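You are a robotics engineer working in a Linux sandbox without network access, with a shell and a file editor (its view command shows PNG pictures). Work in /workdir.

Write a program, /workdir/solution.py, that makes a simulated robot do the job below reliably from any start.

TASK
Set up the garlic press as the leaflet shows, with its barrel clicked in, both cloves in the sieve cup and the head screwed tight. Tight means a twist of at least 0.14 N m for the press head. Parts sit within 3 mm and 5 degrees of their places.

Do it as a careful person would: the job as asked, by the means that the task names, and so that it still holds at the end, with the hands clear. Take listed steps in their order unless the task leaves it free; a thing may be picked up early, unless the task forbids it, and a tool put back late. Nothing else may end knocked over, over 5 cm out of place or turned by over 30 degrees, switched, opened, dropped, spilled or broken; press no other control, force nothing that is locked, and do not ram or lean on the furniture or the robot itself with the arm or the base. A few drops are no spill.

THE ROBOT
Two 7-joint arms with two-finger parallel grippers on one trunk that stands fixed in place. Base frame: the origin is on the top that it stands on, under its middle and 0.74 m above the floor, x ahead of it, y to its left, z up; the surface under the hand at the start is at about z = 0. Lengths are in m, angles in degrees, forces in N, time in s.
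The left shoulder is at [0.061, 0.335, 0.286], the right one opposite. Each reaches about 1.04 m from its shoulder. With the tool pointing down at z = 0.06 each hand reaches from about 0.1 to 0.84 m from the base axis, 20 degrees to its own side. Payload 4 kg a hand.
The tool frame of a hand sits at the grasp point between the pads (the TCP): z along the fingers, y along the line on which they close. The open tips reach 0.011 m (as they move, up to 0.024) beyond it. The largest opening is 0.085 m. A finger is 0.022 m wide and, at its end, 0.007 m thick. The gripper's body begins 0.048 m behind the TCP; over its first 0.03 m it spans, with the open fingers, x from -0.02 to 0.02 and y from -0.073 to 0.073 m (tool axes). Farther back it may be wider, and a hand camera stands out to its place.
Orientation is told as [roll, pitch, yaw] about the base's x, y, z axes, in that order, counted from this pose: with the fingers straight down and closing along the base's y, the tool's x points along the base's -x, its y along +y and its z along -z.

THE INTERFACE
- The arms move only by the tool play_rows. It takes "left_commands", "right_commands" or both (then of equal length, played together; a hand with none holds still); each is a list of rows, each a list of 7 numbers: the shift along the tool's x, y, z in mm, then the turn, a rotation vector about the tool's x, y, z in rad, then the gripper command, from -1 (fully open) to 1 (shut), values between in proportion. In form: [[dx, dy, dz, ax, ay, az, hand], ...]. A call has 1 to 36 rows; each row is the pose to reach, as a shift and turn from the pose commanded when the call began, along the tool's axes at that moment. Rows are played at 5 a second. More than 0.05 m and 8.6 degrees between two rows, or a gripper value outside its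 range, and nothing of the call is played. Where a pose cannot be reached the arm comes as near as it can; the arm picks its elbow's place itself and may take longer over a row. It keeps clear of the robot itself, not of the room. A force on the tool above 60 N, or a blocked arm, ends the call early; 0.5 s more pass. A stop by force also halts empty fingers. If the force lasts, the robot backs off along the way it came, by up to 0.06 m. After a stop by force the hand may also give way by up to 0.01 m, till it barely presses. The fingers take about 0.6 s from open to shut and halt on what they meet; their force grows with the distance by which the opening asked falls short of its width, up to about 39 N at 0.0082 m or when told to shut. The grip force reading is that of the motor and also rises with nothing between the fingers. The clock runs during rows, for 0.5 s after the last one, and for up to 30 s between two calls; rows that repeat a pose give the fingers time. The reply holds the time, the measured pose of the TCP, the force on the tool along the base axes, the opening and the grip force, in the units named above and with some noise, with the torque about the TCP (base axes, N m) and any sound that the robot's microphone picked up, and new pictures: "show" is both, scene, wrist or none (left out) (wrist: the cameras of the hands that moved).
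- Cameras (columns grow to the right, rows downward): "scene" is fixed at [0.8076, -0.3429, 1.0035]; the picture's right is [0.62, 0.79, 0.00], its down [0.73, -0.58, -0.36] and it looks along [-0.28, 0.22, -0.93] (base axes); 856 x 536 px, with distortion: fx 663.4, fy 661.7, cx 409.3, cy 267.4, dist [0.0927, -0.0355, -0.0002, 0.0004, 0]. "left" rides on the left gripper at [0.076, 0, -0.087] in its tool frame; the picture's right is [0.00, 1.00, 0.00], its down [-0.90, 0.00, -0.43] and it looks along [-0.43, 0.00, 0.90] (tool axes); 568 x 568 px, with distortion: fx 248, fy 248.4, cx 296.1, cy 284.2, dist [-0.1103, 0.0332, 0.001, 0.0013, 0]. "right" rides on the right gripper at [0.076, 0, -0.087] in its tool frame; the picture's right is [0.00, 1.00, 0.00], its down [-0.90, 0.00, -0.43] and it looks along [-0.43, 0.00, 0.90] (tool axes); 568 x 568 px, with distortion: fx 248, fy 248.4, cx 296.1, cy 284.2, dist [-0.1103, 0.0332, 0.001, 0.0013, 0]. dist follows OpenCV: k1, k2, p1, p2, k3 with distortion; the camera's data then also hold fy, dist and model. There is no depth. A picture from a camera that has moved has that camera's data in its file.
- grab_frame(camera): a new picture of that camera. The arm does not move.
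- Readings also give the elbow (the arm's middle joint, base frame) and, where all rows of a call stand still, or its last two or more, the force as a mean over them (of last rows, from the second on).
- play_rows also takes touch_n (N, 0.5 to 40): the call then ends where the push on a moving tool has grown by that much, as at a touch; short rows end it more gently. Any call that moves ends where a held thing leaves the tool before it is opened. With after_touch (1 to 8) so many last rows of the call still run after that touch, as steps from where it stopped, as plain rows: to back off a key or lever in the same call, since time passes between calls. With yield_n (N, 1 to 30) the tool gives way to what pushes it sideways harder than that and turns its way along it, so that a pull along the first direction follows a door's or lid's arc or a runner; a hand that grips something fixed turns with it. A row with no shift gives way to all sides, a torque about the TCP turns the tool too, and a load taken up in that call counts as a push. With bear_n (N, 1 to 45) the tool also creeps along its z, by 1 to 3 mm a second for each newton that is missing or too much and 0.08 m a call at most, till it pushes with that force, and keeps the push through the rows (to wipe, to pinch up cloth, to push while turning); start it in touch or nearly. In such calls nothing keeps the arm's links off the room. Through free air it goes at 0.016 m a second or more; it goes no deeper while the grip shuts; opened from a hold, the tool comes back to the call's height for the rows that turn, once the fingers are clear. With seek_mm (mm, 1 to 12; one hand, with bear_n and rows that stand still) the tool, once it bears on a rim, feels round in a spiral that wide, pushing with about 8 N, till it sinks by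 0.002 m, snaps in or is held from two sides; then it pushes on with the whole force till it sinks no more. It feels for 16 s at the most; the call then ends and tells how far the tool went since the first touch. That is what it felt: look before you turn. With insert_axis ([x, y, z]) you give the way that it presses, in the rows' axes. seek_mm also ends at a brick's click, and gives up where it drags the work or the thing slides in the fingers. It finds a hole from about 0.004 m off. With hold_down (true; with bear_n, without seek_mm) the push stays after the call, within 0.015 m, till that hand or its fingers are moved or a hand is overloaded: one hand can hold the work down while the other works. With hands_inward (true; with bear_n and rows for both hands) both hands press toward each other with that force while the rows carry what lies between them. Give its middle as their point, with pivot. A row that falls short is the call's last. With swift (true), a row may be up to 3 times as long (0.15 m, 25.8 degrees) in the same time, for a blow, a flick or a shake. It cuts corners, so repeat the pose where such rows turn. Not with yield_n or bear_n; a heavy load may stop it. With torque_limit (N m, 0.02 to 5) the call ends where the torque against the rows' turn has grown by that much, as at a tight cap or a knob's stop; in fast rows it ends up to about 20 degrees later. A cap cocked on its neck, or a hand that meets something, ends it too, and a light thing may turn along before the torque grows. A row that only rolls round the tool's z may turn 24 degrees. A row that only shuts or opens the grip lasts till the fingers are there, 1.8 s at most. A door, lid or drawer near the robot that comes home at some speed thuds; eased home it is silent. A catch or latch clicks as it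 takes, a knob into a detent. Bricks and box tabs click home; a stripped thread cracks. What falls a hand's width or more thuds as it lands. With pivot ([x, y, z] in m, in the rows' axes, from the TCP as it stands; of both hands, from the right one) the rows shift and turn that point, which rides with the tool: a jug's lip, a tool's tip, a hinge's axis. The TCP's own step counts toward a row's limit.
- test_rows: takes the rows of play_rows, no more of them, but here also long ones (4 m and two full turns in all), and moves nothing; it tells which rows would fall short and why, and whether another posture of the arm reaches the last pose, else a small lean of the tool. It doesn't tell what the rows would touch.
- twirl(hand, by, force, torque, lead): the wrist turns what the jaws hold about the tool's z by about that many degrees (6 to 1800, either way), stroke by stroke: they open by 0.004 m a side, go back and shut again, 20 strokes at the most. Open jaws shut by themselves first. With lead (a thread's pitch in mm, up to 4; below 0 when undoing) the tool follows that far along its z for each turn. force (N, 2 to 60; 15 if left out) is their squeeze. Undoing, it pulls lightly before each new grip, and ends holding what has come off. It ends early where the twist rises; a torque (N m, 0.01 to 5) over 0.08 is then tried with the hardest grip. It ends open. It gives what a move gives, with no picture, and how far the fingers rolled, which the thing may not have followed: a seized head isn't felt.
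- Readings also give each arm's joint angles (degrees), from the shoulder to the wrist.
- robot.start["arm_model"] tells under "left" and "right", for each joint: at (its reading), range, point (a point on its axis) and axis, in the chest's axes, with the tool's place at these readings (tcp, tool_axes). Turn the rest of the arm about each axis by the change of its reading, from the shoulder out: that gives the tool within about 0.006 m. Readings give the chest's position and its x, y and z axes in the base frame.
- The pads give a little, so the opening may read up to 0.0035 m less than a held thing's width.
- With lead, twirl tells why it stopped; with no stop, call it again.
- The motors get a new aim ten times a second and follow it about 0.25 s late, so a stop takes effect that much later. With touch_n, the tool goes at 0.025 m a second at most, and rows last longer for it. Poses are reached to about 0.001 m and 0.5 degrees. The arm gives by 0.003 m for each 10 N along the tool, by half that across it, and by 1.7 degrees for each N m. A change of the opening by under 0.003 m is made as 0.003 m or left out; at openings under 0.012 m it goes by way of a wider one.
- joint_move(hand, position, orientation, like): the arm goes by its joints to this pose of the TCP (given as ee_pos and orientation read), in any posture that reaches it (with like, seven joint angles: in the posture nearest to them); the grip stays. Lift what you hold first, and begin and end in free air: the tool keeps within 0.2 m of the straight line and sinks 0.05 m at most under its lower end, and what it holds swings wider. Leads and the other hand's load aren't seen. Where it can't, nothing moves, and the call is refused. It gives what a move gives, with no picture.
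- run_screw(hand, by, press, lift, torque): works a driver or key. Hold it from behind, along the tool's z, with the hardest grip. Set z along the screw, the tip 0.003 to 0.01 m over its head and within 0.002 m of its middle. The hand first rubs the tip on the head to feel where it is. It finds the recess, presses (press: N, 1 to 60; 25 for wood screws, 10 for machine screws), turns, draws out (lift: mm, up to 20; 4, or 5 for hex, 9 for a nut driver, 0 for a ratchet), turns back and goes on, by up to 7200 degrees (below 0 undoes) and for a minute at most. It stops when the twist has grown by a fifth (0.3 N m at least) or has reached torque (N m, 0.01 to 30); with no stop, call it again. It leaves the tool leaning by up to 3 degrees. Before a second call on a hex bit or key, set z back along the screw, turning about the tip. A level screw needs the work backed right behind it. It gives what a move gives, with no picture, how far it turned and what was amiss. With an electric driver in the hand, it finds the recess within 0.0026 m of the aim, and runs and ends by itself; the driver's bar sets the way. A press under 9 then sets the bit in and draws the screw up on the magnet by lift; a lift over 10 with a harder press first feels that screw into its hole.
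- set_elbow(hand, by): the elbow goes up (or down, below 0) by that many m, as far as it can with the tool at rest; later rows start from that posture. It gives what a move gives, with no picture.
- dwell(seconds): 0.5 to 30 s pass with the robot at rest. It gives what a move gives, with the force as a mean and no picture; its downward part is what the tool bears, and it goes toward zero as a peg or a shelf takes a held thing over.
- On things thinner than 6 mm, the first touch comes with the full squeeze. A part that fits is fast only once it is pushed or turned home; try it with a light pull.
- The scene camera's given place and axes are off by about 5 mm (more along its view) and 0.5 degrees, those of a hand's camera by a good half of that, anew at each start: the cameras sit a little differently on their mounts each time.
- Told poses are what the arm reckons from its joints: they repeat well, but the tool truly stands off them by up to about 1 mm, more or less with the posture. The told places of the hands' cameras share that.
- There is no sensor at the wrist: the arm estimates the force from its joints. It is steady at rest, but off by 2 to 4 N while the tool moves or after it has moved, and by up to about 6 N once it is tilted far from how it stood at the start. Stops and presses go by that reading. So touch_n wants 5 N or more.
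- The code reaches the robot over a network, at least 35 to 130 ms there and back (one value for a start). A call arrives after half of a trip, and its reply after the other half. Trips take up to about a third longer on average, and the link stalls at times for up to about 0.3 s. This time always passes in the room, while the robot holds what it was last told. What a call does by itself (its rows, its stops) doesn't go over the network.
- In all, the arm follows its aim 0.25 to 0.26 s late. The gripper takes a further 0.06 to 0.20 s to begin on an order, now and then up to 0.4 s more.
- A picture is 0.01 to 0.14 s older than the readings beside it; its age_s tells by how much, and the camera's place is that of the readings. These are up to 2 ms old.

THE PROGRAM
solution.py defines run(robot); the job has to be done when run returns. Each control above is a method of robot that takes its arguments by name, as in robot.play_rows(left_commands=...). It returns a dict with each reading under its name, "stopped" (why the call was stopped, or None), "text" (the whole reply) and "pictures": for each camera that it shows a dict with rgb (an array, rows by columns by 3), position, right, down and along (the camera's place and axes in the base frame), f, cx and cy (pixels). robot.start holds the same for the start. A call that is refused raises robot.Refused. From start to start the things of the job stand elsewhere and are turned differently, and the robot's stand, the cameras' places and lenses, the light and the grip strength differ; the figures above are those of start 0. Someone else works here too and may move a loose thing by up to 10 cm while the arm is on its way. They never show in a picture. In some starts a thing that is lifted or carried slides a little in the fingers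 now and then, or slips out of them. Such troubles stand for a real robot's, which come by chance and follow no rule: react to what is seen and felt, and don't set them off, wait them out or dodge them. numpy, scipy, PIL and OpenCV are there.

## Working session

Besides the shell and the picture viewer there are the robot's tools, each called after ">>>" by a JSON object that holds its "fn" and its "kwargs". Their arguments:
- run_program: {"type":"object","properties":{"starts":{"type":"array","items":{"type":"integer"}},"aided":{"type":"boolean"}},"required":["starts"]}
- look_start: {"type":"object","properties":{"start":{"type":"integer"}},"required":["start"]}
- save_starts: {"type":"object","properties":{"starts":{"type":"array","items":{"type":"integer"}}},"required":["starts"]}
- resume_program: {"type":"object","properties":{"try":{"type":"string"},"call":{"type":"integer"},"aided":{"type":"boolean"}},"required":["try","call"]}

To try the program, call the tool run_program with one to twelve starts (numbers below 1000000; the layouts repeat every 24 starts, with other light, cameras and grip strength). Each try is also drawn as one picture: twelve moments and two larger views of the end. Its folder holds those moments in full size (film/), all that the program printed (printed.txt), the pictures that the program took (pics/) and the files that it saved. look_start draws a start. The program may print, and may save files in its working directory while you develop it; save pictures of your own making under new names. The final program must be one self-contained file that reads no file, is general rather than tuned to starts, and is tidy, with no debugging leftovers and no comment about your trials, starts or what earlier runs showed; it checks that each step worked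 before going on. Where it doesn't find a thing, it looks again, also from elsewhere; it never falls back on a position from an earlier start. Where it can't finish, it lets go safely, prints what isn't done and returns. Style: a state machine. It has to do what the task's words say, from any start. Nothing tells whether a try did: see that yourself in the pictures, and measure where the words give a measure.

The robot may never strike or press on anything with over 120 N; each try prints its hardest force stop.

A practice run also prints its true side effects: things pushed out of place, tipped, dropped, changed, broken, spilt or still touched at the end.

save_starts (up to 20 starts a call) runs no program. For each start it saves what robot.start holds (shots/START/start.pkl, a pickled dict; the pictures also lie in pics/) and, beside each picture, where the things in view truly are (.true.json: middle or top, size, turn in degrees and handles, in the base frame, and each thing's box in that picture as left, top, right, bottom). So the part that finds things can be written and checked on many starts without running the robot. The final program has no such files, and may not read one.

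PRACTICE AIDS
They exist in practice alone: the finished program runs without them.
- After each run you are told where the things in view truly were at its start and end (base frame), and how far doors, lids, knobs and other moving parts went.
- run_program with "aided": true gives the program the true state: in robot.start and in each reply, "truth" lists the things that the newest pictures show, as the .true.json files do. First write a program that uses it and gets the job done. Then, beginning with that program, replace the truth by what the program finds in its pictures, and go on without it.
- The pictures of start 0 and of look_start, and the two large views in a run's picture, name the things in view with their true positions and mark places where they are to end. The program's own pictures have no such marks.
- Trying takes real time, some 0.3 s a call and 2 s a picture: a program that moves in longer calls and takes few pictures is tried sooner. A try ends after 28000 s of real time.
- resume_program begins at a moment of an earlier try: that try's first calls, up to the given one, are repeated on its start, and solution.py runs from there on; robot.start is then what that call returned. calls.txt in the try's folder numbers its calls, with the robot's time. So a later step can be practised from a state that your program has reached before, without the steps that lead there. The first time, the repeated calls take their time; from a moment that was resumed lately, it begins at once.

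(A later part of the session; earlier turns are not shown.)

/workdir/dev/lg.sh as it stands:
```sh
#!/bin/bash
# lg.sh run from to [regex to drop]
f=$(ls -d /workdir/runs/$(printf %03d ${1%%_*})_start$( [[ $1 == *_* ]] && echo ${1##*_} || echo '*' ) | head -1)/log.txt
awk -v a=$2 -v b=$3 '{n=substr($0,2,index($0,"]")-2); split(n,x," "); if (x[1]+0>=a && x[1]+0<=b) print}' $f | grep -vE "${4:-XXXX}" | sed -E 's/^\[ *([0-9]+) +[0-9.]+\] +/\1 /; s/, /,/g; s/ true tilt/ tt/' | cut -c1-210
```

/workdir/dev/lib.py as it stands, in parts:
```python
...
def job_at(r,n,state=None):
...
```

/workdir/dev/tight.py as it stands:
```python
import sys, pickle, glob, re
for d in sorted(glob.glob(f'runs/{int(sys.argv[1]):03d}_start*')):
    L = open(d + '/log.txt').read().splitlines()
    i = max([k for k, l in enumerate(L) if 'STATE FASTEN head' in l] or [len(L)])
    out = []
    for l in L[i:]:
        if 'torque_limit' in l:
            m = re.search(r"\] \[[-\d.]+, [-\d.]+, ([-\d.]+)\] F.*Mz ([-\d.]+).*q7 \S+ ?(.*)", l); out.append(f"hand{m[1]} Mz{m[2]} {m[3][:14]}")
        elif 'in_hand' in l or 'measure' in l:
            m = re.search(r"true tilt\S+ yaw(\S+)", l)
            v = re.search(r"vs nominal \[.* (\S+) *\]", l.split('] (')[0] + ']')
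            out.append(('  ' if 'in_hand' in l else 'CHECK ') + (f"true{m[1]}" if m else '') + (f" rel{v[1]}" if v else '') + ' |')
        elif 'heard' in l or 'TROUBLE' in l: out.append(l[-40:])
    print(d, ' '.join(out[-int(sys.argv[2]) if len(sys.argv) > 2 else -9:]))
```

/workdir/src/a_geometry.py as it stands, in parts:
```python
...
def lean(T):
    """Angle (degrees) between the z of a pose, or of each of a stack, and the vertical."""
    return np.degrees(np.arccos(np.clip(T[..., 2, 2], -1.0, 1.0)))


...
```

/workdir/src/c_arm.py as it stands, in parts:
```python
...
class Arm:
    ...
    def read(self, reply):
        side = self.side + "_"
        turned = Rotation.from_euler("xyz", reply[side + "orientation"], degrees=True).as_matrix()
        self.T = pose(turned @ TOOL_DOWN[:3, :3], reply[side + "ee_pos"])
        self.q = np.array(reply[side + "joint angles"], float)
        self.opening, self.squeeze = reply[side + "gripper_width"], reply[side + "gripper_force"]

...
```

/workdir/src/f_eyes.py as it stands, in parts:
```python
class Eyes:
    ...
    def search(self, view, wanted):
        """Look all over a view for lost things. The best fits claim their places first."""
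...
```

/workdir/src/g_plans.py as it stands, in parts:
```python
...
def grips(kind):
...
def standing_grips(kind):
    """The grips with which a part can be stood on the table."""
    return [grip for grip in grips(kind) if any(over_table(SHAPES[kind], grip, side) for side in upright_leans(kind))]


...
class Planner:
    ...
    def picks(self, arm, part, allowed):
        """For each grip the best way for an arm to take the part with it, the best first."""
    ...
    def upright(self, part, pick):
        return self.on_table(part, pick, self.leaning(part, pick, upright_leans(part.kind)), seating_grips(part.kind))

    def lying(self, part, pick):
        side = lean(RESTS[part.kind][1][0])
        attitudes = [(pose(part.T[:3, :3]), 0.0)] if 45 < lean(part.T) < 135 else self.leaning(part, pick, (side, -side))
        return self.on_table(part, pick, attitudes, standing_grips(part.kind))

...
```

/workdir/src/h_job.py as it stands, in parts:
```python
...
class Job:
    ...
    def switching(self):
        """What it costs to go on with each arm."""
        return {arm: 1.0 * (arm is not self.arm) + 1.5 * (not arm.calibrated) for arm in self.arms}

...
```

```bash
cd /workdir && python dev/tight.py 34 7; dev/lg.sh 34_5 143 166 'pic |follow'
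```

```text
runs/034_start12 hand108.6 Mz0.26    true108.0 rel0.8 | hand93.9 Mz0.49    true94.0 rel1.2 | hand79.2 Mz0.43    true93.0 rel-14.3 | CHECK true93.0 |
runs/034_start17 hand-162.0 Mz0.2    true-163.0 rel0.9 | hand-176.6 Mz0.31    true-177.0 rel0.9 | hand168.9 Mz0.59    true-178.0 rel-12.4 | CHECK true-177.0 |
runs/034_start19 hand-160.6 Mz0.24    true-162.0 rel-0.1 | hand-174.3 Mz0.82    true-168.0 rel-4.5 | hand170.8 Mz0.94    true-168.0 rel-21.6 | CHECK true-168.0 |
runs/034_start5 hand12.1 Mz0.07    true-169.0 rel179.7 | hand-2.4 Mz0.42    true177.0 rel179.6 | hand-16.9 Mz0.57    true176.0 rel166.1 | CHECK true176.0 |
143 play_ l 3  [289.8,30.0,155.5] [-0.3,0.1,-137.6] F [1.1,-1.0,-2.0] Mz -0.01 w 0.0472 36.2 q7 -94.6 
144 in_hand True m0.81 s0.77 M7.4 m0.67 s0.77 M5.7 vs nominal [ 0.2  0.   0.6  0.  -0.1  0. ] (289.8,30.3,105.6) lean0.3 yaw42.4   ERR[-0.1  1.2 -0.4] tt1 yaw153.0
145 play_ l 3  [290.0,31.0,143.3] [0.3,0.0,-137.6] F [1.3,0.1,-1.7] Mz 0.18 w 0.0472 36.5 q7 -94.4 
146 in_hand True m0.81 s0.77 M7.4 m0.69 s0.77 M5.9 vs nominal [ 0.2  0.   0.6  0.  -0.1  0. ] (290.3,30.9,93.4) lean0.3 yaw42.4   ERR[ 0.2  1.  -0.6] tt0 yaw153.0
147 play_ l 2  [290.3,30.2,133.6] [-0.4,0.1,-137.6] F [0.5,0.3,-1.4] Mz 0.22 w 0.0472 36.0 q7 -94.5 
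148 play_ l 7 {'touch_n': 8} [290.0,30.9,126.0] [-0.3,-0.1,-137.6] F [0.7,-0.7,-2.3] Mz 0.03 w 0.0472 36.8 q7 -94.2 stopped in row 5 (left hand): the force on the tool changed 
149 play_ l 2 {'bear_n': 10,'seek_mm': 3,'insert_axis': [0.001745328365898309,0.005235955856592643,0.9999847691815926]} [289.1,30.7,117.8] [0.1,-0.6,-136.7] F [-1.6,-1.2,7.7] Mz 0.07 w 0.0472 36.6 q7 -93.8 
150 play_ l 3 {'touch_n': 8} [289.1,30.6,117.8] [0.0,-0.4,-136.5] F [0.8,-0.5,-1.0] Mz 0.07 w 0.0472 36.5 q7 -94.4 stopped in row 3 (left hand): the force on the tool changed 
151 play_ l 9 {'bear_n': 7} [289.3,29.9,117.7] [0.2,0.1,-147.3] F [1.0,-2.0,5.0] Mz 0.11 w 0.0472 37.1 q7 -86.2 
152 play_ l 9 {'bear_n': 7} [289.5,29.8,117.6] [0.1,-0.1,-158.3] F [1.2,-0.7,5.8] Mz 0.13 w 0.0472 37.2 q7 -76.9 
153 play_ l 9 {'bear_n': 7} [290.1,30.2,115.8] [-0.1,0.1,-169.5] F [2.2,-1.6,5.2] Mz 0.01 w 0.0472 36.1 q7 -67.9 
154 play_ l 3 {'touch_n': 15} [289.9,30.3,116.0] [-0.1,0.2,-169.6] F [0.1,-1.6,-0.8] Mz 0.06 w 0.0472 37.0 q7 -67.9 stopped in row 3 (left hand): the force on the tool changed 
154 STATE FASTEN barrel
155 play_ l 6 {'bear_n': 32} [290.2,30.2,114.1] [0.3,0.2,-169.8] F [-5.1,4.9,30.1] Mz 0.05 w 0.0472 36.6 q7 -67.5 
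156 play_ l 6 {'bear_n': 45} [290.3,30.2,114.0] [0.3,0.1,-170.0] F [-6.8,8.0,43.7] Mz -0.1 w 0.0472 37.1 q7 -67.1 
157 play_ l 9 {'touch_n': 40} [290.5,30.3,113.7] [0.4,0.0,-170.3] F [0.0,-1.2,0.4] Mz 0.02 w 0.0472 37.2 q7 -66.7 stopped in row 5 (left hand): the force on the tool passed i
157 TROUBLE fasten Trouble('the left arm stopped short: stopped in row 5 (left hand): the force on the tool passed its limit at 65 N (the readings are from after the stop); the commanded pose is now the measure
157 STATE RECOVER barrel
157 STATE RELEASE barrel
158 play_ l 3  [290.5,30.3,113.7] [0.4,0.0,-170.3] F [-0.2,-1.6,-0.2] Mz 0.1 w 0.0628 0.1 q7 -66.8 
159 play_ l 4  [289.9,29.9,174.1] [0.4,0.0,-170.3] F [-0.1,-0.7,1.0] Mz -0.05 w 0.0628 0.1 q7 -65.4 
159 STATE CHECK barrel
160 play_ l 3  [289.9,30.4,173.8] [0.4,0.0,-170.3] F [-0.1,-0.8,1.2] Mz -0.1 w 0.0852 0.1 q7 -65.4 
161 joint l 0  [276.3,40.8,201.8] [0.0,-9.9,134.8] F [-0.7,-1.7,0.4] Mz -0.05 w 0.0852 0.0 q7 -6.9 
162 measure barrel ['m0.80 s1.00 M10.9 (0.4,0.3,0.0) lean0.0 yaw-0.0']   ERR[-0.6 -0.2 -1. ] tt0 yaw117.0
162 STATE NEXT barrel
162 STATE PLAN barrel
162 STATE APPROACH barrel
163 joint l 0  [290.1,29.9,197.1] [0.0,0.1,129.6] F [0.2,-0.9,-0.1] Mz 0.19 w 0.0852 0.0 q7 -3.0 
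164 play_ l 3  [290.1,30.0,197.0] [0.0,0.1,129.6] F [0.3,-0.8,-0.1] Mz 0.18 w 0.0624 0.0 q7 -3.0 
165 play_ l 2  [290.0,29.9,197.7] [0.0,0.1,130.2] F [0.1,-1.0,0.2] Mz 0.18 w 0.0624 0.0 q7 -3.5 
```

```bash
cd /workdir && dev/lg.sh 34_5 76 96 'pic '
```

```text
76 play_ r 3 {'touch_n': 9} [237.0,-84.6,29.7] [-5.5,-7.6,-144.6] F [0.9,1.3,2.9] Mz 0.1 w 0.048 0.0 q7 1.8 
77 play_ r 3  [236.9,-84.8,29.8] [-5.7,-7.7,-144.6] F [0.5,0.4,4.3] Mz 0.01 w 0.0324 36.7 q7 2.1 
78 play_ r 4  [236.8,-84.4,65.0] [-5.4,-8.1,-144.6] F [2.0,-1.1,-2.4] Mz -0.32 w 0.032 37.0 q7 -0.4 
78 STATE CARRY yoke
79 joint r 0  [236.6,-83.8,140.0] [-5.3,-8.2,-144.7] F [0.6,-1.2,-6.5] Mz -0.25 w 0.032 36.1 q7 -4.6 
80 joint r 0  [348.7,26.8,140.9] [0.1,-14.9,-2.4] F [-0.6,-0.9,-0.9] Mz 0.07 w 0.0324 36.9 q7 101.0 
80 STATE FIT yoke
81 in_hand False m0.14 s0.87 M-0.8 m0.09 s0.79 M-1.0 vs nominal [-0.   0.   0.4  0.   0.1  0. ] (290.3,29.3,118.5) lean0.2 yaw177.6   ERR[-12.7  -1.7  37.5] tt36 yaw-5.0
81 TROUBLE fit Trouble("the yoke isn't seen in the fingers")
81 STATE RECOVER yoke
82 play_ r 3  [348.1,27.3,170.7] [0.1,-14.9,-2.4] F [1.6,-0.7,-3.6] Mz -0.12 w 0.032 36.5 q7 103.0 
82 STATE CARRY yoke
83 joint r 0  [476.3,284.3,62.5] [-0.2,-15.1,-14.7] F [0.7,-1.3,-0.1] Mz 0.09 w 0.032 36.4 q7 101.1 
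83 STATE SET_DOWN yoke
84 in_hand False m0.37 s0.81 M0.8 m0.17 s0.79 M-0.5 vs nominal [-0.   0.   0.4  0.   0.1  0. ] (419.8,299.1,39.9) lean0.2 yaw165.2   ERR[-2.2  1.1 16.9] tt14 yaw-14.0
84 follow stand None m0.00 s0.00 M0.0 (290.7,29.8,0.0) lean0.0 yaw177.6 d0.7   ERR[-0.3 -0.2  0. ] tt0 yaw178.0
85 play_ r 3 {'touch_n': 10} [476.2,285.6,39.5] [0.2,-15.2,-15.2] F [1.2,0.2,0.2] Mz 0.18 w 0.032 35.4 q7 99.7 
86 play_ r 5 {'touch_n': 6} [476.6,285.0,28.9] [0.0,-15.4,-15.2] F [1.4,1.0,3.4] Mz 0.16 w 0.032 36.0 q7 99.4 
86 STATE RELEASE yoke
87 play_ r 3  [476.1,284.3,29.2] [-0.1,-15.5,-15.2] F [1.8,0.9,-0.8] Mz 0.01 w 0.0488 0.1 q7 99.2 
88 play_ r 4  [461.6,288.7,84.0] [-0.1,-15.0,-15.2] F [-0.9,-2.0,-1.8] Mz -0.03 w 0.0488 0.0 q7 99.9 
88 STATE NEXT yoke
88 STATE INSPECT yoke
89 joint r 0  [430.9,300.7,132.3] [-0.1,-10.0,0.0] F [-0.8,-1.2,-0.6] Mz -0.22 w 0.0488 0.0 q7 116.0 
90 follow stand None m0.92 s0.05 M0.4 (290.7,30.6,0.0) lean0.0 yaw177.8 d0.7   ERR[-0.3  0.6  0. ] tt0 yaw178.0
90 search yoke m0.95 s1.00 M5.5 (419.4,299.2,5.0) lean0.0 yaw164.5  ERR[-0.6  0.2  0. ] tt0 yaw-16.0
90 STATE PLAN yoke
90 plan right w72 a15 tilt15 c1.9+2.2 SEAT (290.7,29.8,75.0) lean0.0 yaw177.6
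90 STATE APPROACH yoke
91 joint r 0  [403.9,303.4,106.6] [0.1,-14.8,-15.4] F [1.2,0.2,-0.1] Mz 0.0 w 0.0488 0.1 q7 95.6 
92 play_ r 3  [403.4,303.5,106.0] [0.1,-14.8,-15.4] F [0.7,0.5,-0.3] Mz -0.01 w 0.0852 0.0 q7 95.6 
93 play_ r 2  [403.3,303.7,106.9] [0.1,-15.3,-15.4] F [1.2,0.2,-0.4] Mz -0.03 w 0.0852 0.1 q7 95.3 
94 follow stand True m0.91 s0.11 M0.8 (290.7,31.0,0.0) lean0.0 yaw177.8 d0.7   ERR[-0.3  1.   0. ] tt0 yaw178.0
94 follow yoke True m0.91 s1.00 M5.2 (419.4,299.4,5.0) lean0.0 yaw164.6 d1.0   ERR[-0.6  0.4  0. ] tt0 yaw-16.0
95 play_ r 4  [415.6,300.3,58.0] [-0.3,-14.8,-15.8] F [0.9,0.7,-0.4] Mz -0.21 w 0.0852 0.1 q7 94.9 
96 follow stand None m0.00 s0.00 M0.0 (290.7,29.8,0.0) lean0.0 yaw177.6 d0.7   ERR[-0.3 -0.2  0. ] tt0 yaw178.0
96 follow yoke True m0.92 s1.00 M5.3 (419.4,299.4,5.0) lean0.0 yaw164.6 d0.8   ERR[-0.6  0.4  0. ] tt0 yaw-16.0
96 STATE GRASP yoke
```

```bash
cd /workdir && dev/lg.sh 34_5 166 178 'pic |follow'; grep -n "heard" runs/034_start5/log.txt | cut -c1-260; echo; grep -h "bear_n': \(32\|45\)" runs/0{28,29,30,31,34}*/log.txt | sed -E "s/.*(\{'bear_n.*\}).*F (\[[^]]*\]).* w ([0-9.]+) ([0-9.]+) q7 [-0-9.]+(.*)/\1 \2 \4 \5/"
```

```text
167 play_ l 4  [290.6,30.2,146.9] [0.0,-0.1,129.6] F [-1.1,-0.5,-0.8] Mz 0.02 w 0.0624 0.0 q7 -3.4 
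168 STATE GRASP barrel
169 play_ l 2  [290.1,30.5,136.1] [0.0,0.0,129.7] F [-0.3,-2.3,0.5] Mz 0.09 w 0.0624 0.0 q7 -3.5 
170 play_ l 3 {'touch_n': 9} [290.2,30.4,106.2] [0.0,-0.1,129.6] F [-0.1,-2.3,0.4] Mz 0.14 w 0.0624 0.0 q7 -2.6 
171 play_ l 3  [290.2,30.4,106.4] [-0.1,0.0,130.1] F [-0.3,-2.3,0.5] Mz 0.15 w 0.0472 36.6 q7 -3.1 
171 STATE FASTEN barrel
172 play_ l 6 {'bear_n': 32} [290.8,29.8,106.2] [-0.1,0.1,130.4] F [-5.2,4.2,30.7] Mz 0.33 w 0.0472 37.3 q7 -3.3 
173 play_ l 6 {'bear_n': 45} [290.4,30.3,105.2] [0.0,0.1,130.2] F [-6.7,6.8,44.0] Mz 0.11 w 0.0472 36.7 q7 -3.1  heard: snap
173 STATE RELEASE barrel
174 play_ l 3  [290.1,30.5,105.2] [0.0,0.0,130.1] F [0.0,-2.1,0.3] Mz 0.1 w 0.0624 0.1 q7 -3.2 
175 play_ l 5  [290.1,29.7,145.7] [0.0,0.0,130.1] F [-0.2,-0.3,-1.4] Mz 0.19 w 0.0624 0.0 q7 -3.2 
175 STATE CHECK barrel
176 play_ l 3  [290.1,29.7,145.6] [0.0,0.0,130.1] F [-0.3,-0.4,-1.5] Mz 0.19 w 0.0852 0.0 q7 -3.2 
177 joint l 0  [279.5,43.9,201.1] [-0.1,-9.9,119.9] F [0.6,-0.8,-0.7] Mz -0.11 w 0.0852 0.0 q7 5.6 
178 measure barrel ['m0.79 s1.00 M10.8 (0.1,-0.3,0.0) lean0.0 yaw0.0']   ERR[-1.  -0.1  0. ] tt0 yaw117.0
178 STATE NEXT barrel
178 STATE INSPECT sieve cup
343:[173  357.0]     play_ l 6 {'bear_n': 45} [290.4, 30.3, 105.2] [0.0, 0.1, 130.2] F [-6.7, 6.8, 44.0] Mz 0.11 w 0.0472 36.7 q7 -3.1  heard: snap

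{'bear_n': 32} [-6.9, -3.8, 31.1] 38.4  
{'bear_n': 45} [-9.7, -6.4, 43.2] 38.8   heard: snap
{'bear_n': 32} [1.6, 7.3, 30.1] 50.3  
{'bear_n': 45} [-0.1, 9.0, 42.5] 50.1   heard: snap
{'bear_n': 32} [-7.2, -5.8, 30.1] 37.5   heard: snap
{'bear_n': 32} [-0.5, 6.6, 30.4] 50.6  
{'bear_n': 45} [-2.3, 10.0, 42.2] 50.6   heard: snap
{'bear_n': 32} [-3.0, 6.8, 30.5] 37.0  
{'bear_n': 45} [-4.4, 9.8, 43.0] 36.9   heard: snap
{'bear_n': 32} [-2.8, 5.8, 32.0] 41.4  
{'bear_n': 45} [-4.9, 8.6, 44.5] 42.0   heard: snap
{'bear_n': 32} [0.0, 6.3, 31.5] 50.0  
{'bear_n': 45} [-1.2, 11.6, 43.7] 50.9   heard: snap
{'bear_n': 32} [-11.6, 3.2, 29.5] 49.1   heard: snap
{'bear_n': 32} [-3.0, 4.5, 28.9] 45.2   heard: snap
{'bear_n': 32} [-0.3, 5.0, 29.9] 36.8  
{'bear_n': 45} [-3.0, 5.9, 42.0] 37.3   heard: snap
{'bear_n': 32} [-8.9, -4.3, 29.5] 44.9  
{'bear_n': 45} [-11.9, -7.3, 42.7] 44.7   heard: snap
{'bear_n': 32} [-2.6, -6.7, 29.9] 48.3   heard: snap
{'bear_n': 32} [-1.4, 6.7, 28.9] 39.5   heard: snap
{'bear_n': 32} [-11.7, -1.0, 30.4] 39.6   heard: snap
{'bear_n': 32} [2.2, 8.1, 29.9] 50.1  
{'bear_n': 45} [0.8, 10.7, 43.4] 50.5   heard: snap
{'bear_n': 32} [-8.8, -1.9, 29.1] 47.9   heard: snap
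{'bear_n': 32} [-3.0, 5.7, 28.9] 41.5  
{'bear_n': 45} [-5.5, 8.8, 43.6] 42.0   heard: snap
{'bear_n': 32} [-11.3, -5.3, 29.3] 40.0  
{'bear_n': 45} [-15.2, -8.4, 43.0] 40.0   heard: snap
{'bear_n': 32} [-10.8, -1.7, 29.3] 50.8   heard: snap
{'bear_n': 32} [-5.1, 4.9, 30.1] 36.6  
{'bear_n': 45} [-6.8, 8.0, 43.7] 37.1  
{'bear_n': 32} [-5.2, 4.2, 30.7] 37.3  
{'bear_n': 45} [-6.7, 6.8, 44.0] 36.7   heard: snap
```

```bash
cd /workdir && dev/lg.sh 34_12 130 160 'pic |follow stand|joint'
```

```text
131 play_ l 3  [305.3,302.2,120.9] [0.1,-15.1,175.4] F [-0.5,0.0,-1.7] Mz 0.08 w 0.0232 0.1 q7 -0.9 
132 play_ l 2  [305.2,302.1,119.8] [0.1,-15.1,174.9] F [-0.4,1.2,-0.2] Mz 0.12 w 0.0232 0.0 q7 -0.7 
133 follow first clove True m0.77 s1.00 M2.2 (272.4,303.8,11.2) lean0.0 yaw-165.6 d1.1   ERR[-0.6 -0.2  0.2] tt9 yaw-72.0
134 play_ l 4  [291.7,303.2,72.5] [-0.2,-14.8,174.4] F [0.4,0.1,0.3] Mz 0.17 w 0.0232 0.0 q7 -1.0 
135 follow first clove True m0.72 s1.00 M2.1 (272.3,304.1,11.2) lean0.0 yaw-165.0 d0.9   ERR[-0.7  0.1  0.2] tt9 yaw-72.0
135 STATE GRASP first clove
136 play_ l 2  [288.0,303.8,60.4] [-0.2,-14.7,175.0] F [0.2,0.7,1.0] Mz 0.35 w 0.0232 0.0 q7 -1.2 
137 play_ l 3 {'touch_n': 9} [282.1,304.6,33.4] [0.1,-15.3,174.9] F [0.3,2.2,0.6] Mz 0.37 w 0.0232 0.0 q7 -0.7 
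138 play_ l 3  [282.5,303.7,33.3] [0.2,-15.1,174.9] F [0.5,0.5,0.2] Mz 0.21 w 0.0132 0.0 q7 -0.8 stopped in row 3 (left hand): the held thing left the tool; 
139 play_ l 3  [282.4,303.7,33.3] [0.2,-15.1,174.9] F [0.6,0.6,0.1] Mz 0.2 w 0.0172 0.1 q7 -0.8 
140 play_ l 3  [282.5,303.7,33.2] [0.2,-15.1,174.9] F [0.5,0.6,0.1] Mz 0.2 w 0.0124 0.0 q7 -0.8 
141 play_ l 3  [282.5,303.7,33.2] [0.2,-15.1,174.9] F [0.6,0.6,0.1] Mz 0.22 w 0.0164 0.1 q7 -0.8 
142 play_ l 3  [282.2,303.7,33.3] [0.1,-15.2,174.9] F [1.5,1.5,0.6] Mz 0.23 w 0.0108 0.1 q7 -0.8 stopped in row 3 (left hand): the held thing left the tool; 
143 play_ l 3  [282.2,303.7,33.3] [0.1,-15.2,174.9] F [1.6,1.4,0.4] Mz 0.25 w 0.0148 0.1 q7 -0.8 
143 TROUBLE grasp Trouble('there is no clove between the fingers')
143 STATE RECOVER first clove
144 play_ l 3  [289.9,302.8,62.1] [0.1,-15.2,174.9] F [0.3,-0.4,1.2] Mz -0.03 w 0.0148 0.1 q7 -0.8 
145 play_ l 3  [298.4,303.0,91.6] [0.1,-15.2,174.9] F [1.2,2.7,0.0] Mz 0.24 w 0.0148 0.0 q7 -0.7 
146 play_ l 3  [297.8,301.9,91.5] [0.1,-15.2,174.9] F [1.2,0.8,0.1] Mz 0.13 w 0.0852 0.2 q7 -0.9 
146 STATE NEXT first clove
146 STATE INSPECT second clove
148 follow first clove False m0.42 s1.00 M0.7 (269.4,302.1,11.2) lean0.0 yaw-165.7 d0.9   ERR[ 0.4 -2.9  0.2] tt7 yaw-89.0
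148 search first clove m0.86 s1.00 M2.3 (288.9,269.4,11.2) lean0.0 yaw-150.9  ERR[-0.1  0.4  0.2] tt9 yaw-56.0
148 search second clove m0.65 s1.00 M1.6 (269.1,304.5,11.2) lean0.0 yaw168.8  ERR[ 0.1 -0.5  0.2] tt7 yaw-89.0
148 STATE PLAN second clove
148 plan left w14 a15 tilt15 c4.0+1.3 SEAT (296.2,99.2,122.0) lean0.0 yaw169.3
148 STATE APPROACH second clove
150 play_ l 3  [297.1,289.0,118.4] [0.2,-14.9,148.8] F [0.3,0.1,1.6] Mz 0.2 w 0.0232 0.1 q7 10.9 
151 play_ l 2  [297.7,288.1,118.5] [-0.3,-14.9,148.9] F [-0.7,-0.5,-1.0] Mz 0.2 w 0.0232 0.0 q7 10.0 
152 follow second clove True m0.48 s1.00 M1.0 (268.9,304.5,11.2) lean0.0 yaw169.1 d1.1   ERR[-0.1 -0.5  0.2] tt7 yaw-89.0
153 play_ l 4  [285.6,295.6,70.4] [0.3,-15.1,148.8] F [0.4,0.4,1.5] Mz 0.22 w 0.0232 0.1 q7 9.4 
154 follow second clove False m0.42 s1.00 M0.8 (269.1,305.2,11.2) lean0.0 yaw164.9 d1.1   ERR[0.1 0.2 0.2] tt7 yaw-89.0
154 search second clove LOST
154 TROUBLE approach Trouble("the second clove isn't seen before the hand")
154 STATE RECOVER second clove
155 play_ l 3  [292.9,291.1,99.3] [0.3,-15.0,148.8] F [0.3,1.5,1.0] Mz 0.19 w 0.0232 0.1 q7 10.2 
156 play_ l 3  [292.9,291.1,99.2] [0.3,-15.0,148.8] F [0.4,1.6,1.0] Mz 0.2 w 0.0848 0.1 q7 10.2 
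156 STATE NEXT second clove
156 STATE INSPECT first clove
158 search first clove m0.82 s1.00 M2.4 (289.4,269.3,11.2) lean0.0 yaw-148.6  ERR[0.4 0.3 0.2] tt9 yaw-56.0
158 STATE PLAN first clove
158 plan left w14 a15 tilt15 c3.2+1.1 SEAT (296.2,99.2,122.0) lean0.0 yaw-160.7
158 STATE APPROACH first clove
160 play_ l 3  [316.5,286.4,120.7] [-0.2,-15.0,-148.6] F [0.1,-0.7,0.2] Mz 0.2 w 0.0236 0.0 q7 -21.7 
```

```bash
cd /workdir && dev/lg.sh 34_5 258 268 'pic |follow stand'; sed -n '/def is_clear/,$p' src/d_room.py
```

```text
258 play_ l 2  [222.4,-415.3,69.6] [15.0,0.2,149.9] F [0.6,-0.6,1.3] Mz 0.02 w 0.0408 0.0 q7 -44.3 
259 play_ l 3 {'touch_n': 9} [219.4,-421.0,43.1] [15.1,-0.3,149.9] F [0.2,-1.4,0.4] Mz 0.1 w 0.0408 0.1 q7 -44.0 
260 play_ l 3  [219.4,-421.2,43.5] [15.1,-0.3,149.9] F [0.3,-1.7,1.2] Mz -0.03 w 0.0256 36.3 q7 -44.0 
261 play_ l 4  [219.4,-421.0,77.2] [15.1,-0.3,149.9] F [-1.7,-0.3,-2.1] Mz 0.06 w 0.0256 37.4 q7 -44.4 
261 STATE CARRY head
262 joint l 0  [554.6,-212.1,585.2] [56.9,15.4,178.3] F [0.6,-3.1,1.3] Mz -0.03 w 0.0256 37.1 q7 -33.0 
263 joint l 0  [435.6,-303.9,914.6] [111.1,24.5,-160.8] F [-2.3,-5.6,3.1] Mz 0.11 w 0.0256 36.5 q7 -11.9 
263 REFUSED joint_move it found no way there; nothing moved
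263 TROUBLE carry Trouble('a move of the left arm was refused: it found no way there; nothing moved')
263 STATE RECOVER head
264 play_ l 3  [436.4,-303.5,943.8] [111.1,24.5,-160.8] F [-2.8,-5.7,3.1] Mz 0.32 w 0.0256 36.7 q7 -25.5 
264 STATE CARRY head
265 joint l 0  [578.8,-309.5,697.2] [95.4,28.6,-140.4] F [-2.0,-4.3,3.6] Mz 0.6 w 0.0256 37.2 q7 -5.2 
266 joint l 0  [653.5,63.4,364.3] [50.1,53.3,-123.1] F [-0.2,-0.5,1.4] Mz 0.37 w 0.0256 36.9 q7 27.7 
267 joint l 0  [561.9,255.9,358.1] [-0.2,74.8,-165.4] F [-1.4,-2.3,0.8] Mz 0.65 w 0.0256 36.8 q7 31.3 
268 joint l 0  [562.2,255.3,73.0] [-0.5,74.7,-165.2] F [-0.7,-2.0,0.9] Mz 0.59 w 0.0256 37.2 q7 -17.8 
268 STATE SET_DOWN head
    def is_clear(self, arm, way, points, margin, skip=()):
        """Whether the arm may go through these postures."""
        return (way is not None and self.arm_gaps(arm, way, skip).min() > 0.01
                and self.tool_gaps(arm.chain.forward(way)[0], points, skip).min() > margin)

    def postures(self, arm, targets, near=None, costs=0.0, skip=(), each=2):
        """Postures that reach one of the tool poses, the best first: (cost, number of the pose, angles)."""
        which, q = arm.chain.postures(targets)
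        cost = arm.chain.strain(q) + np.broadcast_to(costs, len(targets))[which]
        if near is not None:
            cost += np.abs(q - near).max(1) / 200 + np.abs(q - near).sum(1) / 600
        given = Counter()
        order = np.argsort(cost)
        while len(order):
            batch, order = order[:120], order[120:]
            exact, reached = arm.chain.solve(targets[which[batch]], q[batch])
            for i in np.flatnonzero(reached & (self.arm_gaps(arm, exact, skip) > 0.02)):
                number = which[batch[i]]
                given[number] += 1
                if given[number] <= each:
                    yield cost[batch[i]], number, exact[i]
            order = order[np.array([given[number] < each for number in which[order]], bool)]

    def route(self, arm, goal):
        """Postures to swing through to a goal. A load is carried as low as is safe."""
        chain, points, skip = arm.chain, tool_points(arm.opening, arm.load, arm.hold), (arm.load,)

        def spare(q):
            return np.minimum(self.arm_gaps(arm, q, skip, other_parked=False) - 0.015,
                              self.tool_gaps(chain.forward(q)[0], points, skip) - 0.02)

        def heights(T):
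            return (T[:, 2, :3] @ points.T).min(1) + T[:, 2, 3]

        shares, levels = (a.ravel() for a in np.meshgrid([0, 0.2, 0.4, 0.6, 0.8, 1], [0.04, 0.07, 0.11, 0.15, 0.22, 0.32]))
        seeds = arm.q + shares[:, None] * (goal - arm.q)
        targets = chain.forward(seeds)[0]
        targets[:, 2, 3] += levels - heights(targets)
        nodes = np.vstack([arm.q, goal, chain.solve(targets, seeds)[0]])
        for extra in (0, 120, 400):
            stray = self.random.normal(0, 1, (extra, 7)) * self.random.uniform(5, 50, (extra, 1))
            middles = arm.q + self.random.uniform(0, 1, (extra, 1)) * (goal - arm.q)
            nodes = np.vstack([nodes, np.clip(middles + stray, chain.low + 5, chain.high - 5)])
            spares = spare(nodes)
            kept = (spares > 0) | (np.arange(len(nodes)) < 2)
            nodes, allowed = nodes[kept], np.minimum(spares[kept] - 0.001, 0)
            height = heights(chain.forward(nodes)[0])
            cost = 1 + np.abs(nodes[:, None] - nodes).max(2) / 20
            if arm.load:
                cost *= 1 + 12 * (height[:, None] + height)
            checked = set()
            for _ in range(250):
                before = dijkstra(cost, indices=1, return_predecessors=True)[1]
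                path = [0]
                while path[-1] > 1 or len(path) == 1:
                    path.append(before[path[-1]])
                if path[-1] < 0:
                    break
                for a, b in zip(path, path[1:]):
                    if (a, b) not in checked:
                        checked.add((a, b))
                        way = np.linspace(nodes[a], nodes[b], 3 + int(np.abs(nodes[a] - nodes[b]).sum() / 5))
                        if spare(way).min() < min(allowed[a], allowed[b]):
                            cost[a, b] = cost[b, a] = 0
                            break
                else:
                    return nodes[path[1:]]
        raise Trouble(f"no free way for the {arm.side} arm")

    def travel(self, arm, goal):
        """Swing to a posture in stretches so short that the tool stays near a straight line."""
        arm.goal = arm.chain.forward(goal[None])[0][0]
        if np.abs(goal - arm.q).max() < 0.5:
            return
        stops = list(self.route(arm, goal))
        while stops:
            track = arm.chain.forward(np.linspace(arm.q, stops[0], 11))[0][:, :3, 3]
            bulge = np.linalg.norm(track - np.linspace(track[0], track[-1], 11), axis=1).max()
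            if bulge > 0.12 or track[:, 2].min() < min(track[0, 2], track[-1, 2]) - 0.03:
                stops.insert(0, (arm.q + stops[0]) / 2)
            else:
                arm.swing(stops.pop(0))

    def park(self, arm):
        """Fold the arm up high, out of the way of the other arm and of the scene camera."""
        self.travel(arm, np.r_[self.PARKED[:6], np.clip(arm.q[6], -165, 165)])
```

```bash
cd /workdir && cat > dev/pinch.py <<'E'
import sys, glob, re
for run in sys.argv[1:]:
  for d in sorted(glob.glob(f'runs/{int(run):03d}_start*')):
    try: L = open(d + '/log.txt').read().splitlines()
    except FileNotFoundError: continue
    out = []
    for i, l in enumerate(L):
        if 'STATE GRASP' in l and 'clove' in l:
            s = []
            for m in L[i + 3:]:
                if 'STATE RELEASE' in m or 'STATE RECOVER' in m: break
                w = re.search(r" w ([\d.]+) ([\d.]+) q7 \S+(.*)", m)
                if w: s.append(f"{float(w[1])*1000:.1f}/{w[2]}" + ('L' if 'left the' in w[3] else ''))
            out.append(' '.join(s[:7] if any('L' in x for x in s) or len(s) > 8 else [s[0], s[1], s[-1]] if len(s) > 1 else s))
    print(d[5:], ' | '.join(out))
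E
python dev/pinch.py 28 29 30 31 34
```

```text
028_start0 14.4/2.9 14.4/3.1 14.4/2.8 | 13.3/2.5L 13.3/2.8 13.3/2.9 13.3/3.0 13.3/2.8 13.3/2.8
028_start2 
028_start5 
029_start15 14.8/1.1 17.6/0.1 14.3/7.8 | 14.8/2.7 14.8/2.2 14.8/2.4
029_start2 
029_start5 
029_start6 
030_start12 
030_start17 
030_start2 
030_start20 14.5/2.7 14.5/2.8 14.5/2.6 | 14.5/2.3 14.5/2.8 14.5/2.7
030_start22 14.3/0.1 18.4/0.1 13.5/4.6 | 14.0/0.2L 18.1/0.1 13.2/3.1 13.2/3.1 13.2/3.0 13.2/3.4 13.2/3.5
030_start5 
030_start6 14.4/2.5 14.4/2.5 14.4/3.0 | 14.4/2.8 14.4/3.8 14.4/3.0
030_start9 14.0/0.1 18.0/0.1 13.7/5.9 | 14.4/2.8 14.4/2.9 14.4/2.6
031_start10 14.8/1.4 14.8/2.0 14.8/2.3 | 13.7/0.0 17.6/0.0 13.2/4.7
031_start11 14.7/1.0 17.7/0.0 14.5/8.7 | 14.7/1.8 14.7/1.3 14.7/1.9
031_start2 13.9/0.2 18.0/0.1 13.6/5.2 | 14.9/4.3 14.9/4.3 14.9/3.5
031_start20 14.5/2.8 14.5/3.0 14.5/2.4 | 14.8/0.7 17.2/0.1 14.5/5.7
034_start12 13.2/0.0L 17.2/0.1 12.4/0.0 16.4/0.1 10.8/0.1L 14.8/0.1 | 14.0/1.3 14.0/1.5 14.0/1.0 | 14.0/0.0 18.0/0.0 12.0/0.4 16.0/0.1 11.6/4.7 11.6/5.3 11.6/4.6
034_start17 14.5/0.9 18.1/0.1 13.7/8.5 | 14.7/2.0 14.7/1.1 14.7/1.8
034_start19 14.4/3.7 14.4/3.3 14.4/3.6 | 14.4/1.6 14.4/1.6 14.4/1.9
034_start5 14.0/0.0 18.0/0.0 12.8/2.0 | 15.2/3.7 15.2/3.6 15.2/2.9
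```

```bash
cd /workdir && cat > dev/carry.py <<'E'
import sys, glob, re
for run in sys.argv[1:]:
  for d in sorted(glob.glob(f'runs/{int(run):03d}_start*')):
    try: L = open(d + '/log.txt').read().splitlines()
    except FileNotFoundError: continue
    out = []
    for i, l in enumerate(L):
        if 'STATE CARRY' in l:
            z = []
            for m in L[i + 1:]:
                if 'STATE' in m: break
                w = re.search(r"joint (.) 0 +\[\S+ \S+ ([\d.]+)\]", m)
                if w: z.append(float(w[2])); a = w[1]
            if z: out.append(f"{l.split('CARRY ')[1][:3]}{a}{max(z)/10:.0f}")
    if out: print(d[5:], ' '.join(out))
E
python dev/carry.py 30 31 34; sed -n 1,135p src/d_room.py
```

```text
030_start12 catr15 yokr13 barl16 siel20
030_start17 catr15 yokr13
030_start2 catl15 yokl13 barl16 sier20
030_start20 catr10 catr15 yokr13 barr16 sier20 firr18 secr18 hear17 hear18
030_start22 catr15 yokr13 barl16 siel20 firl17 secl17 heal20 heal18
030_start5 catr15 yokr14 barl16 siel19
030_start6 catl15 yokr25 yokr13 barr16 sier20 firl17 secl17 heal9 hear18
030_start9 catr15 yokr13 barr16 sier20 firr17 secr17 hear9 hear18
031_start10 catl15 yokl13 barl16 siel20 firl17 secl17 heal12 heal18
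031_start11 catr15 yokl18 yokl13 barr16 sier20 firr17 secr18 hear9 hear18
031_start2 catl15 yokl13 barl16 sier20 firr17 secr17 hear8 heal18
031_start20 catr15 yokr13 barr16 sier20 firr18 secr18 hear17 hear17
034_start12 catr15 yokr13 barl16 siel20 firl18 secl18 heal7 heal9 heal17
034_start17 catr15 yokr13 barr16 sier20 firr18 secr18 hear9 hear18
034_start19 catr15 yokr14 yokr13 barr16 sier20 firr18 secr18 hear12 hear18
034_start5 catr15 yokr13 yokr14 yokr6 yokr13 barl16 siel19 firl18 secl18 heal91 heal70 heal35


# ----------------------------------------------------------------------------
# What stands where, and how to get round it
# ----------------------------------------------------------------------------

class Thing:
    def __init__(self, name, kind=None):
        self.name, self.kind = name, kind or name
        self.shape = SHAPES[self.kind]
        self.T = None           # its pose as last seen
        self.doubt = 0.0        # how far (m) that pose may be off
        self.lost = True
        self.seated = False     # whether it is in its place on the stand
        self.rest = lean(RESTS.get(self.kind, [[FLAT]])[0][0])      # how it leant when it was last inspected
        self.upset = False      # whether it may have fallen since
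        self.ghosts = []        # places where it was seen from afar, but not from close by

    def middle(self):
        return apply(self.T, self.shape.middle[None])[0]


@lru_cache(None)
def hand_points(millimetres):
    """Points on the gripper: close together on the fingers, farther apart and standing off behind them."""
    fine, middle, coarse = (hand_shape(millimetres).skin(*how) for how in ((0.006,), (0.01,), (0.015, 0.005)))
    return np.vstack([fine[fine[:, 2] > -0.02], middle[np.abs(middle[:, 2] + 0.043) < 0.023], coarse[coarse[:, 2] < -0.064]])


def tool_points(opening, load=None, hold=None):
    points = hand_points(round(1000 * opening))
    return np.vstack([points, apply(hold, load.shape.skin(0.009))]) if load else points


def distances(shape, T, points):
    """Distances of points from a shape; exact only where they come near it."""
    local = (points - T[:3, 3]) @ T[:3, :3]
    d = np.linalg.norm(np.maximum(np.maximum(shape.low - local, local - shape.high), 0), axis=-1)
    near = d < 0.15
    d[near] = shape.distance(local[near])
    return d


class Balls:
    """An arm as it stands in the way of a camera."""

    def __init__(self, centres, radii):
        self.centres, self.radii = centres, radii

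    def hides(self, points, eye, margin):
        way, to = unit(points - eye), self.centres - eye
        along = np.clip(way @ to.T, 0, np.linalg.norm(points - eye, axis=1)[:, None])
        return np.any(np.sum(to ** 2, 1) - 2 * along * (way @ to.T) + along ** 2 < (self.radii + margin) ** 2, 1)


def hidden(points, eye, screens):
    """Which points lie behind one of the screens, given as (shape, pose, margin)."""
    behind = np.zeros(len(points), bool)
    for shape, T, margin in screens:
        back = inv(T)
        behind[~behind] = shape.hides(apply(back, points[~behind]), apply(back, eye[None])[0], margin)
    return behind


class Room:
    """The table with the things on it, the robot, and the space that the arms keep to."""

    REACH = np.array([(-0.2, -0.53), (0.72, 0.47)])
    PARKED = np.array([0.0, -15, 0, 65, 0, 110, 0])

    def __init__(self, arms):
        self.arms = arms
        self.things = {name: Thing(name) for name in SHAPES if name != "clove"}
        self.things.update({name: Thing(name, "clove") for name in ("first clove", "second clove")})
        self.random = np.random.default_rng(0)

    def known(self, skip=()):
        return [t for t in self.things.values() if t.T is not None and t not in skip]

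    def obstacles(self, skip=()):
        return [(MAST, FLAT, 0.006)] + [(t.shape, t.T, t.doubt * (t.kind != "saucer")) for t in self.known(skip)]

    def loose(self):
        """The things that stand by themselves."""
        return [t for t in self.things.values() if not t.seated and all(t is not arm.load for arm in self.arms)]

    def parts(self, thing):
        """A thing's shape, for the stand with those of the parts seated on it, in its own frame."""
        riders = [t for t in self.known() if t.seated and thing.kind == "stand" and t.kind != "clove"]
        return [(t.shape, inv(thing.T) @ t.T) for t in [thing] + riders]

    def put(self, thing, T, doubt):
        """Record where a thing is; seated parts go with the stand."""
        for rider in self.known():
            if rider.seated and thing.kind == "stand":
                rider.T = T @ inv(thing.T) @ rider.T
        thing.T, thing.doubt, thing.lost = T, doubt, False

    def platforms(self, thing):
        """What a thing can lie on other than the table: (height, pose, half sizes)."""
        stand, saucer, yoke = (self.things[name] for name in ("stand", "saucer", "yoke"))
        found = []
        if not saucer.lost and (thing.kind == "clove" or thing.upset):
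            found.append((0.004, saucer.T, (0.045, 0.045)))
        if not stand.lost and thing.upset:
            found.append((0.015, stand.T, (0.085, 0.055)))
        if not stand.lost and thing.upset and yoke.seated:
            found.append((0.08, yoke.T, (0.07, 0.035)))
        return found

    def supports(self, thing, area):
        """The heights and areas where a thing may lie."""
        return [(0.0, area)] + [(height, T[:2, 3] + np.outer((-1, 1), (1, 1)) * np.hypot(*half))
                                for height, T, half in self.platforms(thing)]

    def rests_at(self, thing, place, height):
        """Whether there is something at that height under a place."""
        under = [h for h, T, half in self.platforms(thing) if np.all(np.abs(apply(inv(T), place[None])[0, :2]) < half)]
        return height in under or not under and height == 0

    def has_room(self, thing, T):
        """Whether a thing could be at a pose: not going through another, nor where its like is known to be."""
        shape, others = thing.shape, [t for t in self.known((thing,)) if not t.lost]
        points, middle = apply(T, shape.skin(0.009)), apply(T, shape.middle[None])[0]
        return (all(np.mean(distances(t.shape, t.T, points) < -0.002) < 0.1 for t in others) and
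                all(np.linalg.norm(middle - t.middle()) > (shape.thickness + t.shape.thickness) / 4
                    for t in others if t.shape.tint == shape.tint))

    def screens(self, looking=None):
        """What stands between a camera and the table: (shape, pose, margin)."""
        found = [(MAST, FLAT, 0.01)] + [(t.shape, t.T, 0.01) for t in self.known() if t.kind == "leaflet"]
        for arm in self.arms:
            balls = arm.chain.balls(*arm.chain.forward(arm.q[None])[:2])[0]
            count = LINKS - 1 if arm is looking else len(balls)
            found.append((Balls(np.vstack([balls[0] * [1, 1, 0.2], balls[:count]]), np.r_[BALLS[0], BALLS[:count]]), FLAT, 0.005))
```

```bash
cd /workdir && grep -n "plan \|STATE PLAN head" runs/034_start5/log.txt | tail -5 | cut -c1-140; sed -n '/def free_spots/,/def is_clear/p' src/d_room.py; sed -n '/def job_at/,/^def /p' dev/lib.py
```

```text
453:[228  443.0]       plan left w14 a30 tilt30 c4.3+1.9 SEAT (290.2,30.2,122.0) lean0.0 yaw147.5
497:[251  478.4] STATE PLAN head
498:[251  478.4]       plan left w25 a90 tilt15 c2.9+6.4 STAGE (230.9,-140.0,7.0) lean15.0 yaw15.5
545:[278  541.6] STATE PLAN head
546:[278  541.6]       plan left w54 a0 tilt0 c0.7+2.3 SEAT (290.3,30.2,109.0) lean0.0 yaw-2.6
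    def free_spots(self, part):
        """Some clear spots of the table to put a part down on, with their costs."""
        spots = np.stack(np.meshgrid(np.arange(0.12, 0.73, 0.02), np.arange(-0.34, 0.37, 0.02), [0.03]), -1).reshape(-1, 3)
        clear = np.min([distances(shape, T, spots) - doubt for shape, T, doubt in self.obstacles((part,))], 0) - part.shape.radius
        spans = np.array([np.linalg.norm(spots[:, :2] - arm.chain.shoulder[:2], axis=1) for arm in self.arms])
        stand = self.things["stand"].middle()
        handy = np.abs(spans - 0.48) + 0.3 * np.array([np.linalg.norm(stand[:2] - arm.chain.shoulder[:2]) > 0.68
                                                       for arm in self.arms])[:, None]
        cost = (3 * np.linalg.norm(spots - stand, axis=1) + 2 * np.linalg.norm(spots - part.middle(), axis=1)
                + 3 * np.maximum(0, 1 - clear / 0.07) + 20 * np.maximum(0, handy.min(0) - 0.12))
        cost[(clear < 0.02) | (spans.min(0) < 0.17)] = np.inf
        chosen = []
        while len(chosen) < 6 and np.isfinite(cost.min()):
            chosen.append((spots[cost.argmin()], cost.min()))
            cost[np.linalg.norm(spots - chosen[-1][0], axis=1) < 0.07] = np.inf
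        return chosen

    def bounds(self):
        """The space round the robot, widened where things of the job stand."""
        places = [t.middle()[:2] + side for t in self.known() if t.kind != "leaflet" for side in (-0.13, 0.13)]
        corners = np.vstack([self.REACH, *places])
        return corners.min(0), corners.max(0)

    def tool_gaps(self, tools, points, skip=()):
        """For each tool pose, how far the points that ride with it keep from the table and the things."""
        floor = 0.28 if self.things["leaflet"].T is None else 0.0
        gaps = (tools[:, 2, :3] @ points.T).min(1) + tools[:, 2, 3] - floor
        middle = (points.min(0) + points.max(0)) / 2
        radius, centres = np.linalg.norm(points - middle, axis=1).max(), apply(tools, middle[None])[:, 0]
        for shape, T, doubt in self.obstacles(skip):
            near = np.flatnonzero((distances(shape, T, centres) < radius + 0.035) & (gaps > 0))
            if len(near):
                local = apply(inv(T) @ tools[near], points)
                rows, columns = np.nonzero(np.all((local > shape.low - 0.035) & (local < shape.high + 0.035), 2))
                np.minimum.at(gaps, near[rows], shape.distance(local[rows, columns]) - doubt)
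        return gaps

    def arm_gaps(self, arm, q, skip=(), other_parked=True):
        """For each posture, how far the arm keeps from the room, the things and the rest of the robot."""
        balls = arm.chain.balls(*arm.chain.forward(q)[:2])
        other, = (a for a in self.arms if a is not arm)
        others = other.chain.balls(*other.chain.forward((self.PARKED if other_parked else other.q)[None])[:2])[0]
        low, high = self.bounds()
        gaps = np.minimum(balls[..., :2] - low, high - balls[..., :2]).min(2)
        gaps = np.minimum(gaps, (np.linalg.norm(balls[:, :, None] - others, axis=3) - BALLS).min(2) - 0.02)
        own = np.linalg.norm(balls[:, LINKS - 2:, None] - balls[:, None, :9], axis=3) - BALLS[:9]
        gaps[:, LINKS - 2:] = np.minimum(gaps[:, LINKS - 2:], own.min(2))
        links = balls[:, 4:LINKS]
        beneath = np.min([links[..., 2]] + [distances(shape, T, links) - doubt for shape, T, doubt in self.obstacles(skip)], 0)
        gaps[:, 4:LINKS] = np.minimum(gaps[:, 4:LINKS], beneath)
        return (gaps - BALLS)[:, 4:].min(1)

    def is_clear(self, arm, way, points, margin, skip=()):
def job_at(r,n,state=None):
    d=rundir(r); st=pickle.load(open(d+'/calls.pkl','rb'))[0][2]
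    snap=[x for x in pickle.load(open(d+'/snaps.pkl','rb')) if x[0]==n and (not state or x[1]==state)][0]
    job=Job(FakeRobot(st)); dd=pickle.loads(snap[2])
    def live(x):
        if isinstance(x, tuple) and x and isinstance(x[0], str):
            if x[0] == '@arm': return next(a for a in job.arms if a.side == x[1])
            if x[0] == '@thing': return job.things[x[1]]
            if x[0] == '@nt': return globals()[x[1]](*[live(v) for v in x[2]])
            if x[0] == '@counter': return Counter({live(k): v for k, v in x[1]})
        return [live(v) for v in x] if isinstance(x, list) else x
    for o, f in [(job, dd['job']), (job.planner, dd['planner']), *zip(job.arms, dd['arms']), *((job.things[k], f) for k, f in dd['things'].items())]:
        o.__dict__.update({k: live(v) for k, v in f.items()})
    return job
```

```bash
cd /workdir && cat > dev/t_high.py <<'E'
from lib import *
np.set_printoptions(precision=0, suppress=True, linewidth=160)
job = job_at('34_5', 251, 'plan'); P = job.planner; part = job.part
print('extra', job.switching().values(), 'arm', job.arm.side, 'failed', len(P.failed))
for arm in job.arms:
    for pick in islice(P.picks(arm, part, standing_grips('head')), 8):
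        pl = P.upright(part, pick)
        print(arm.side, f"w{pick.grip.width} a{180-lean(pick.grip.at):.0f} c{pick.cost:.1f}", pick.hover, pl and (round(pl.cost,1), pl.target[:2,3]*1000, pl.hover))
    for pick in islice(P.picks(arm, part, grips('head')), 3):
        pl = P.lying(part, pick)
        print('  lying', arm.side, f"w{pick.grip.width} a{180-lean(pick.grip.at):.0f} c{pick.cost:.1f}", pick.hover, pl and (round(pl.cost,1), pl.target[:2,3]*1000, pl.hover))
E
dev/py dev/t_high.py
```

```text
extra dict_values([0.0, 1.0]) arm left failed 4
left w0.0252 a90 c2.9 [ 69.  66. -16.  30.   4.  74. -45.] (np.float64(6.4), array([ 231., -140.]), array([  88.,   73.,  -30.,   93.,  -93., -105.,   13.]))
left w0.054 a90 c3.4 [ 74.  62.  -0.  38. -12.  70. -40.] (np.float64(6.8), array([ 223., -145.]), array([  91.,   65.,  -16.,   81.,   64.,   88., -154.]))
left w0.0252 a75 c5.1 [ 60.  80. -15.   9. -18.  89. -29.] (np.float64(4.4), array([ 220., -211.]), array([ 45.,  54., -18., 131.,  24., -56.,  17.]))
left w0.0252 a75 c5.9 [ 60.  80. -15.   8. -18.  90. 151.] (np.float64(5.9), array([ 231., -140.]), array([ 91.,  58., -18.,  99.,  75.,  80.,  22.]))
left w0.0252 a90 c7.5 [ 34.  69. -55.  73.  18.  30. 144.] (np.float64(7.3), array([ 222., -140.]), array([ 82.,  63., -34.,  98.,  83.,  92.,  19.]))
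  lying left w0.0252 a90 c2.9 [ 69.  66. -16.  30.   4.  74. -45.] (np.float64(1.9), array([ 211., -186.]), array([ 55.,  51., -19.,  76.,  -0.,  56.,   8.]))
  lying left w0.054 a90 c3.4 [ 74.  62.  -0.  38. -12.  70. -40.] (np.float64(1.9), array([ 211., -186.]), array([ 54.,  49., -19.,  81.,  -0.,  53.,   8.]))
  lying left w0.0252 a75 c5.1 [ 60.  80. -15.   9. -18.  89. -29.] (np.float64(2.1), array([ 211., -186.]), array([ 55.,  67., -16.,  47., -10.,  89.,  17.]))
right w0.0252 a75 c3.6 [-32.  16.  -0. 130.   1.  49.   1.] (np.float64(4.9), array([415., 272.]), array([ 59.,  54.,  -0., 111.,   1., -44.,  -0.]))
right w0.0252 a75 c4.2 [-16.  20.  -5. 128.  13.  52. 149.] (np.float64(5.4), array([ 218., -211.]), array([ 77.,  53.,  -0., 117.,  26.,  70.,   5.]))
right w0.054 a75 c5.2 [-16.  19.  -6. 132.  13.  50. -33.] (np.float64(5.8), array([414., 274.]), array([ 69.,  57.,   0., 107., -29., -46.,   8.]))
right w0.054 a75 c5.5 [-16.  19.  -6. 132.  13.  50. 147.] (np.float64(6.0), array([ 232., -208.]), array([ 40.,  47.,  -0., 110.,   4.,  68.,   2.]))
right w0.0252 a90 c7.6 [ 22.  37.  -7. 126.  29.  61.  96.] (np.float64(6.1), array([ 215., -203.]), array([ 77.,  52.,  -0., 116.,  25.,  70.,   5.]))
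right w0.0252 a90 c7.9 [ 39.  37.  16. 127.  19.  56. -69.] (np.float64(5.3), array([ 165., -128.]), array([  -2.,   69.,   14.,  136.,  -58.,   72., -151.]))
  lying right w0.0252 a75 c3.6 [-32.  16.  -0. 130.   1.  49.   1.] (np.float64(1.8), array([ 210., -157.]), array([ 43.,  28.,   0., 126.,  -5.,  41.,  -8.]))
  lying right w0.0252 a75 c4.2 [-16.  20.  -5. 128.  13.  52. 149.] (np.float64(1.8), array([ 215., -115.]), array([ 34.,  30.,   1., 124., -17.,  45., 114.]))
  lying right w0.054 a75 c5.2 [-16.  19.  -6. 132.  13.  50. -33.] (np.float64(1.8), array([ 210., -122.]), array([ 41.,  31.,   1., 123., -13.,  46., -61.]))
```

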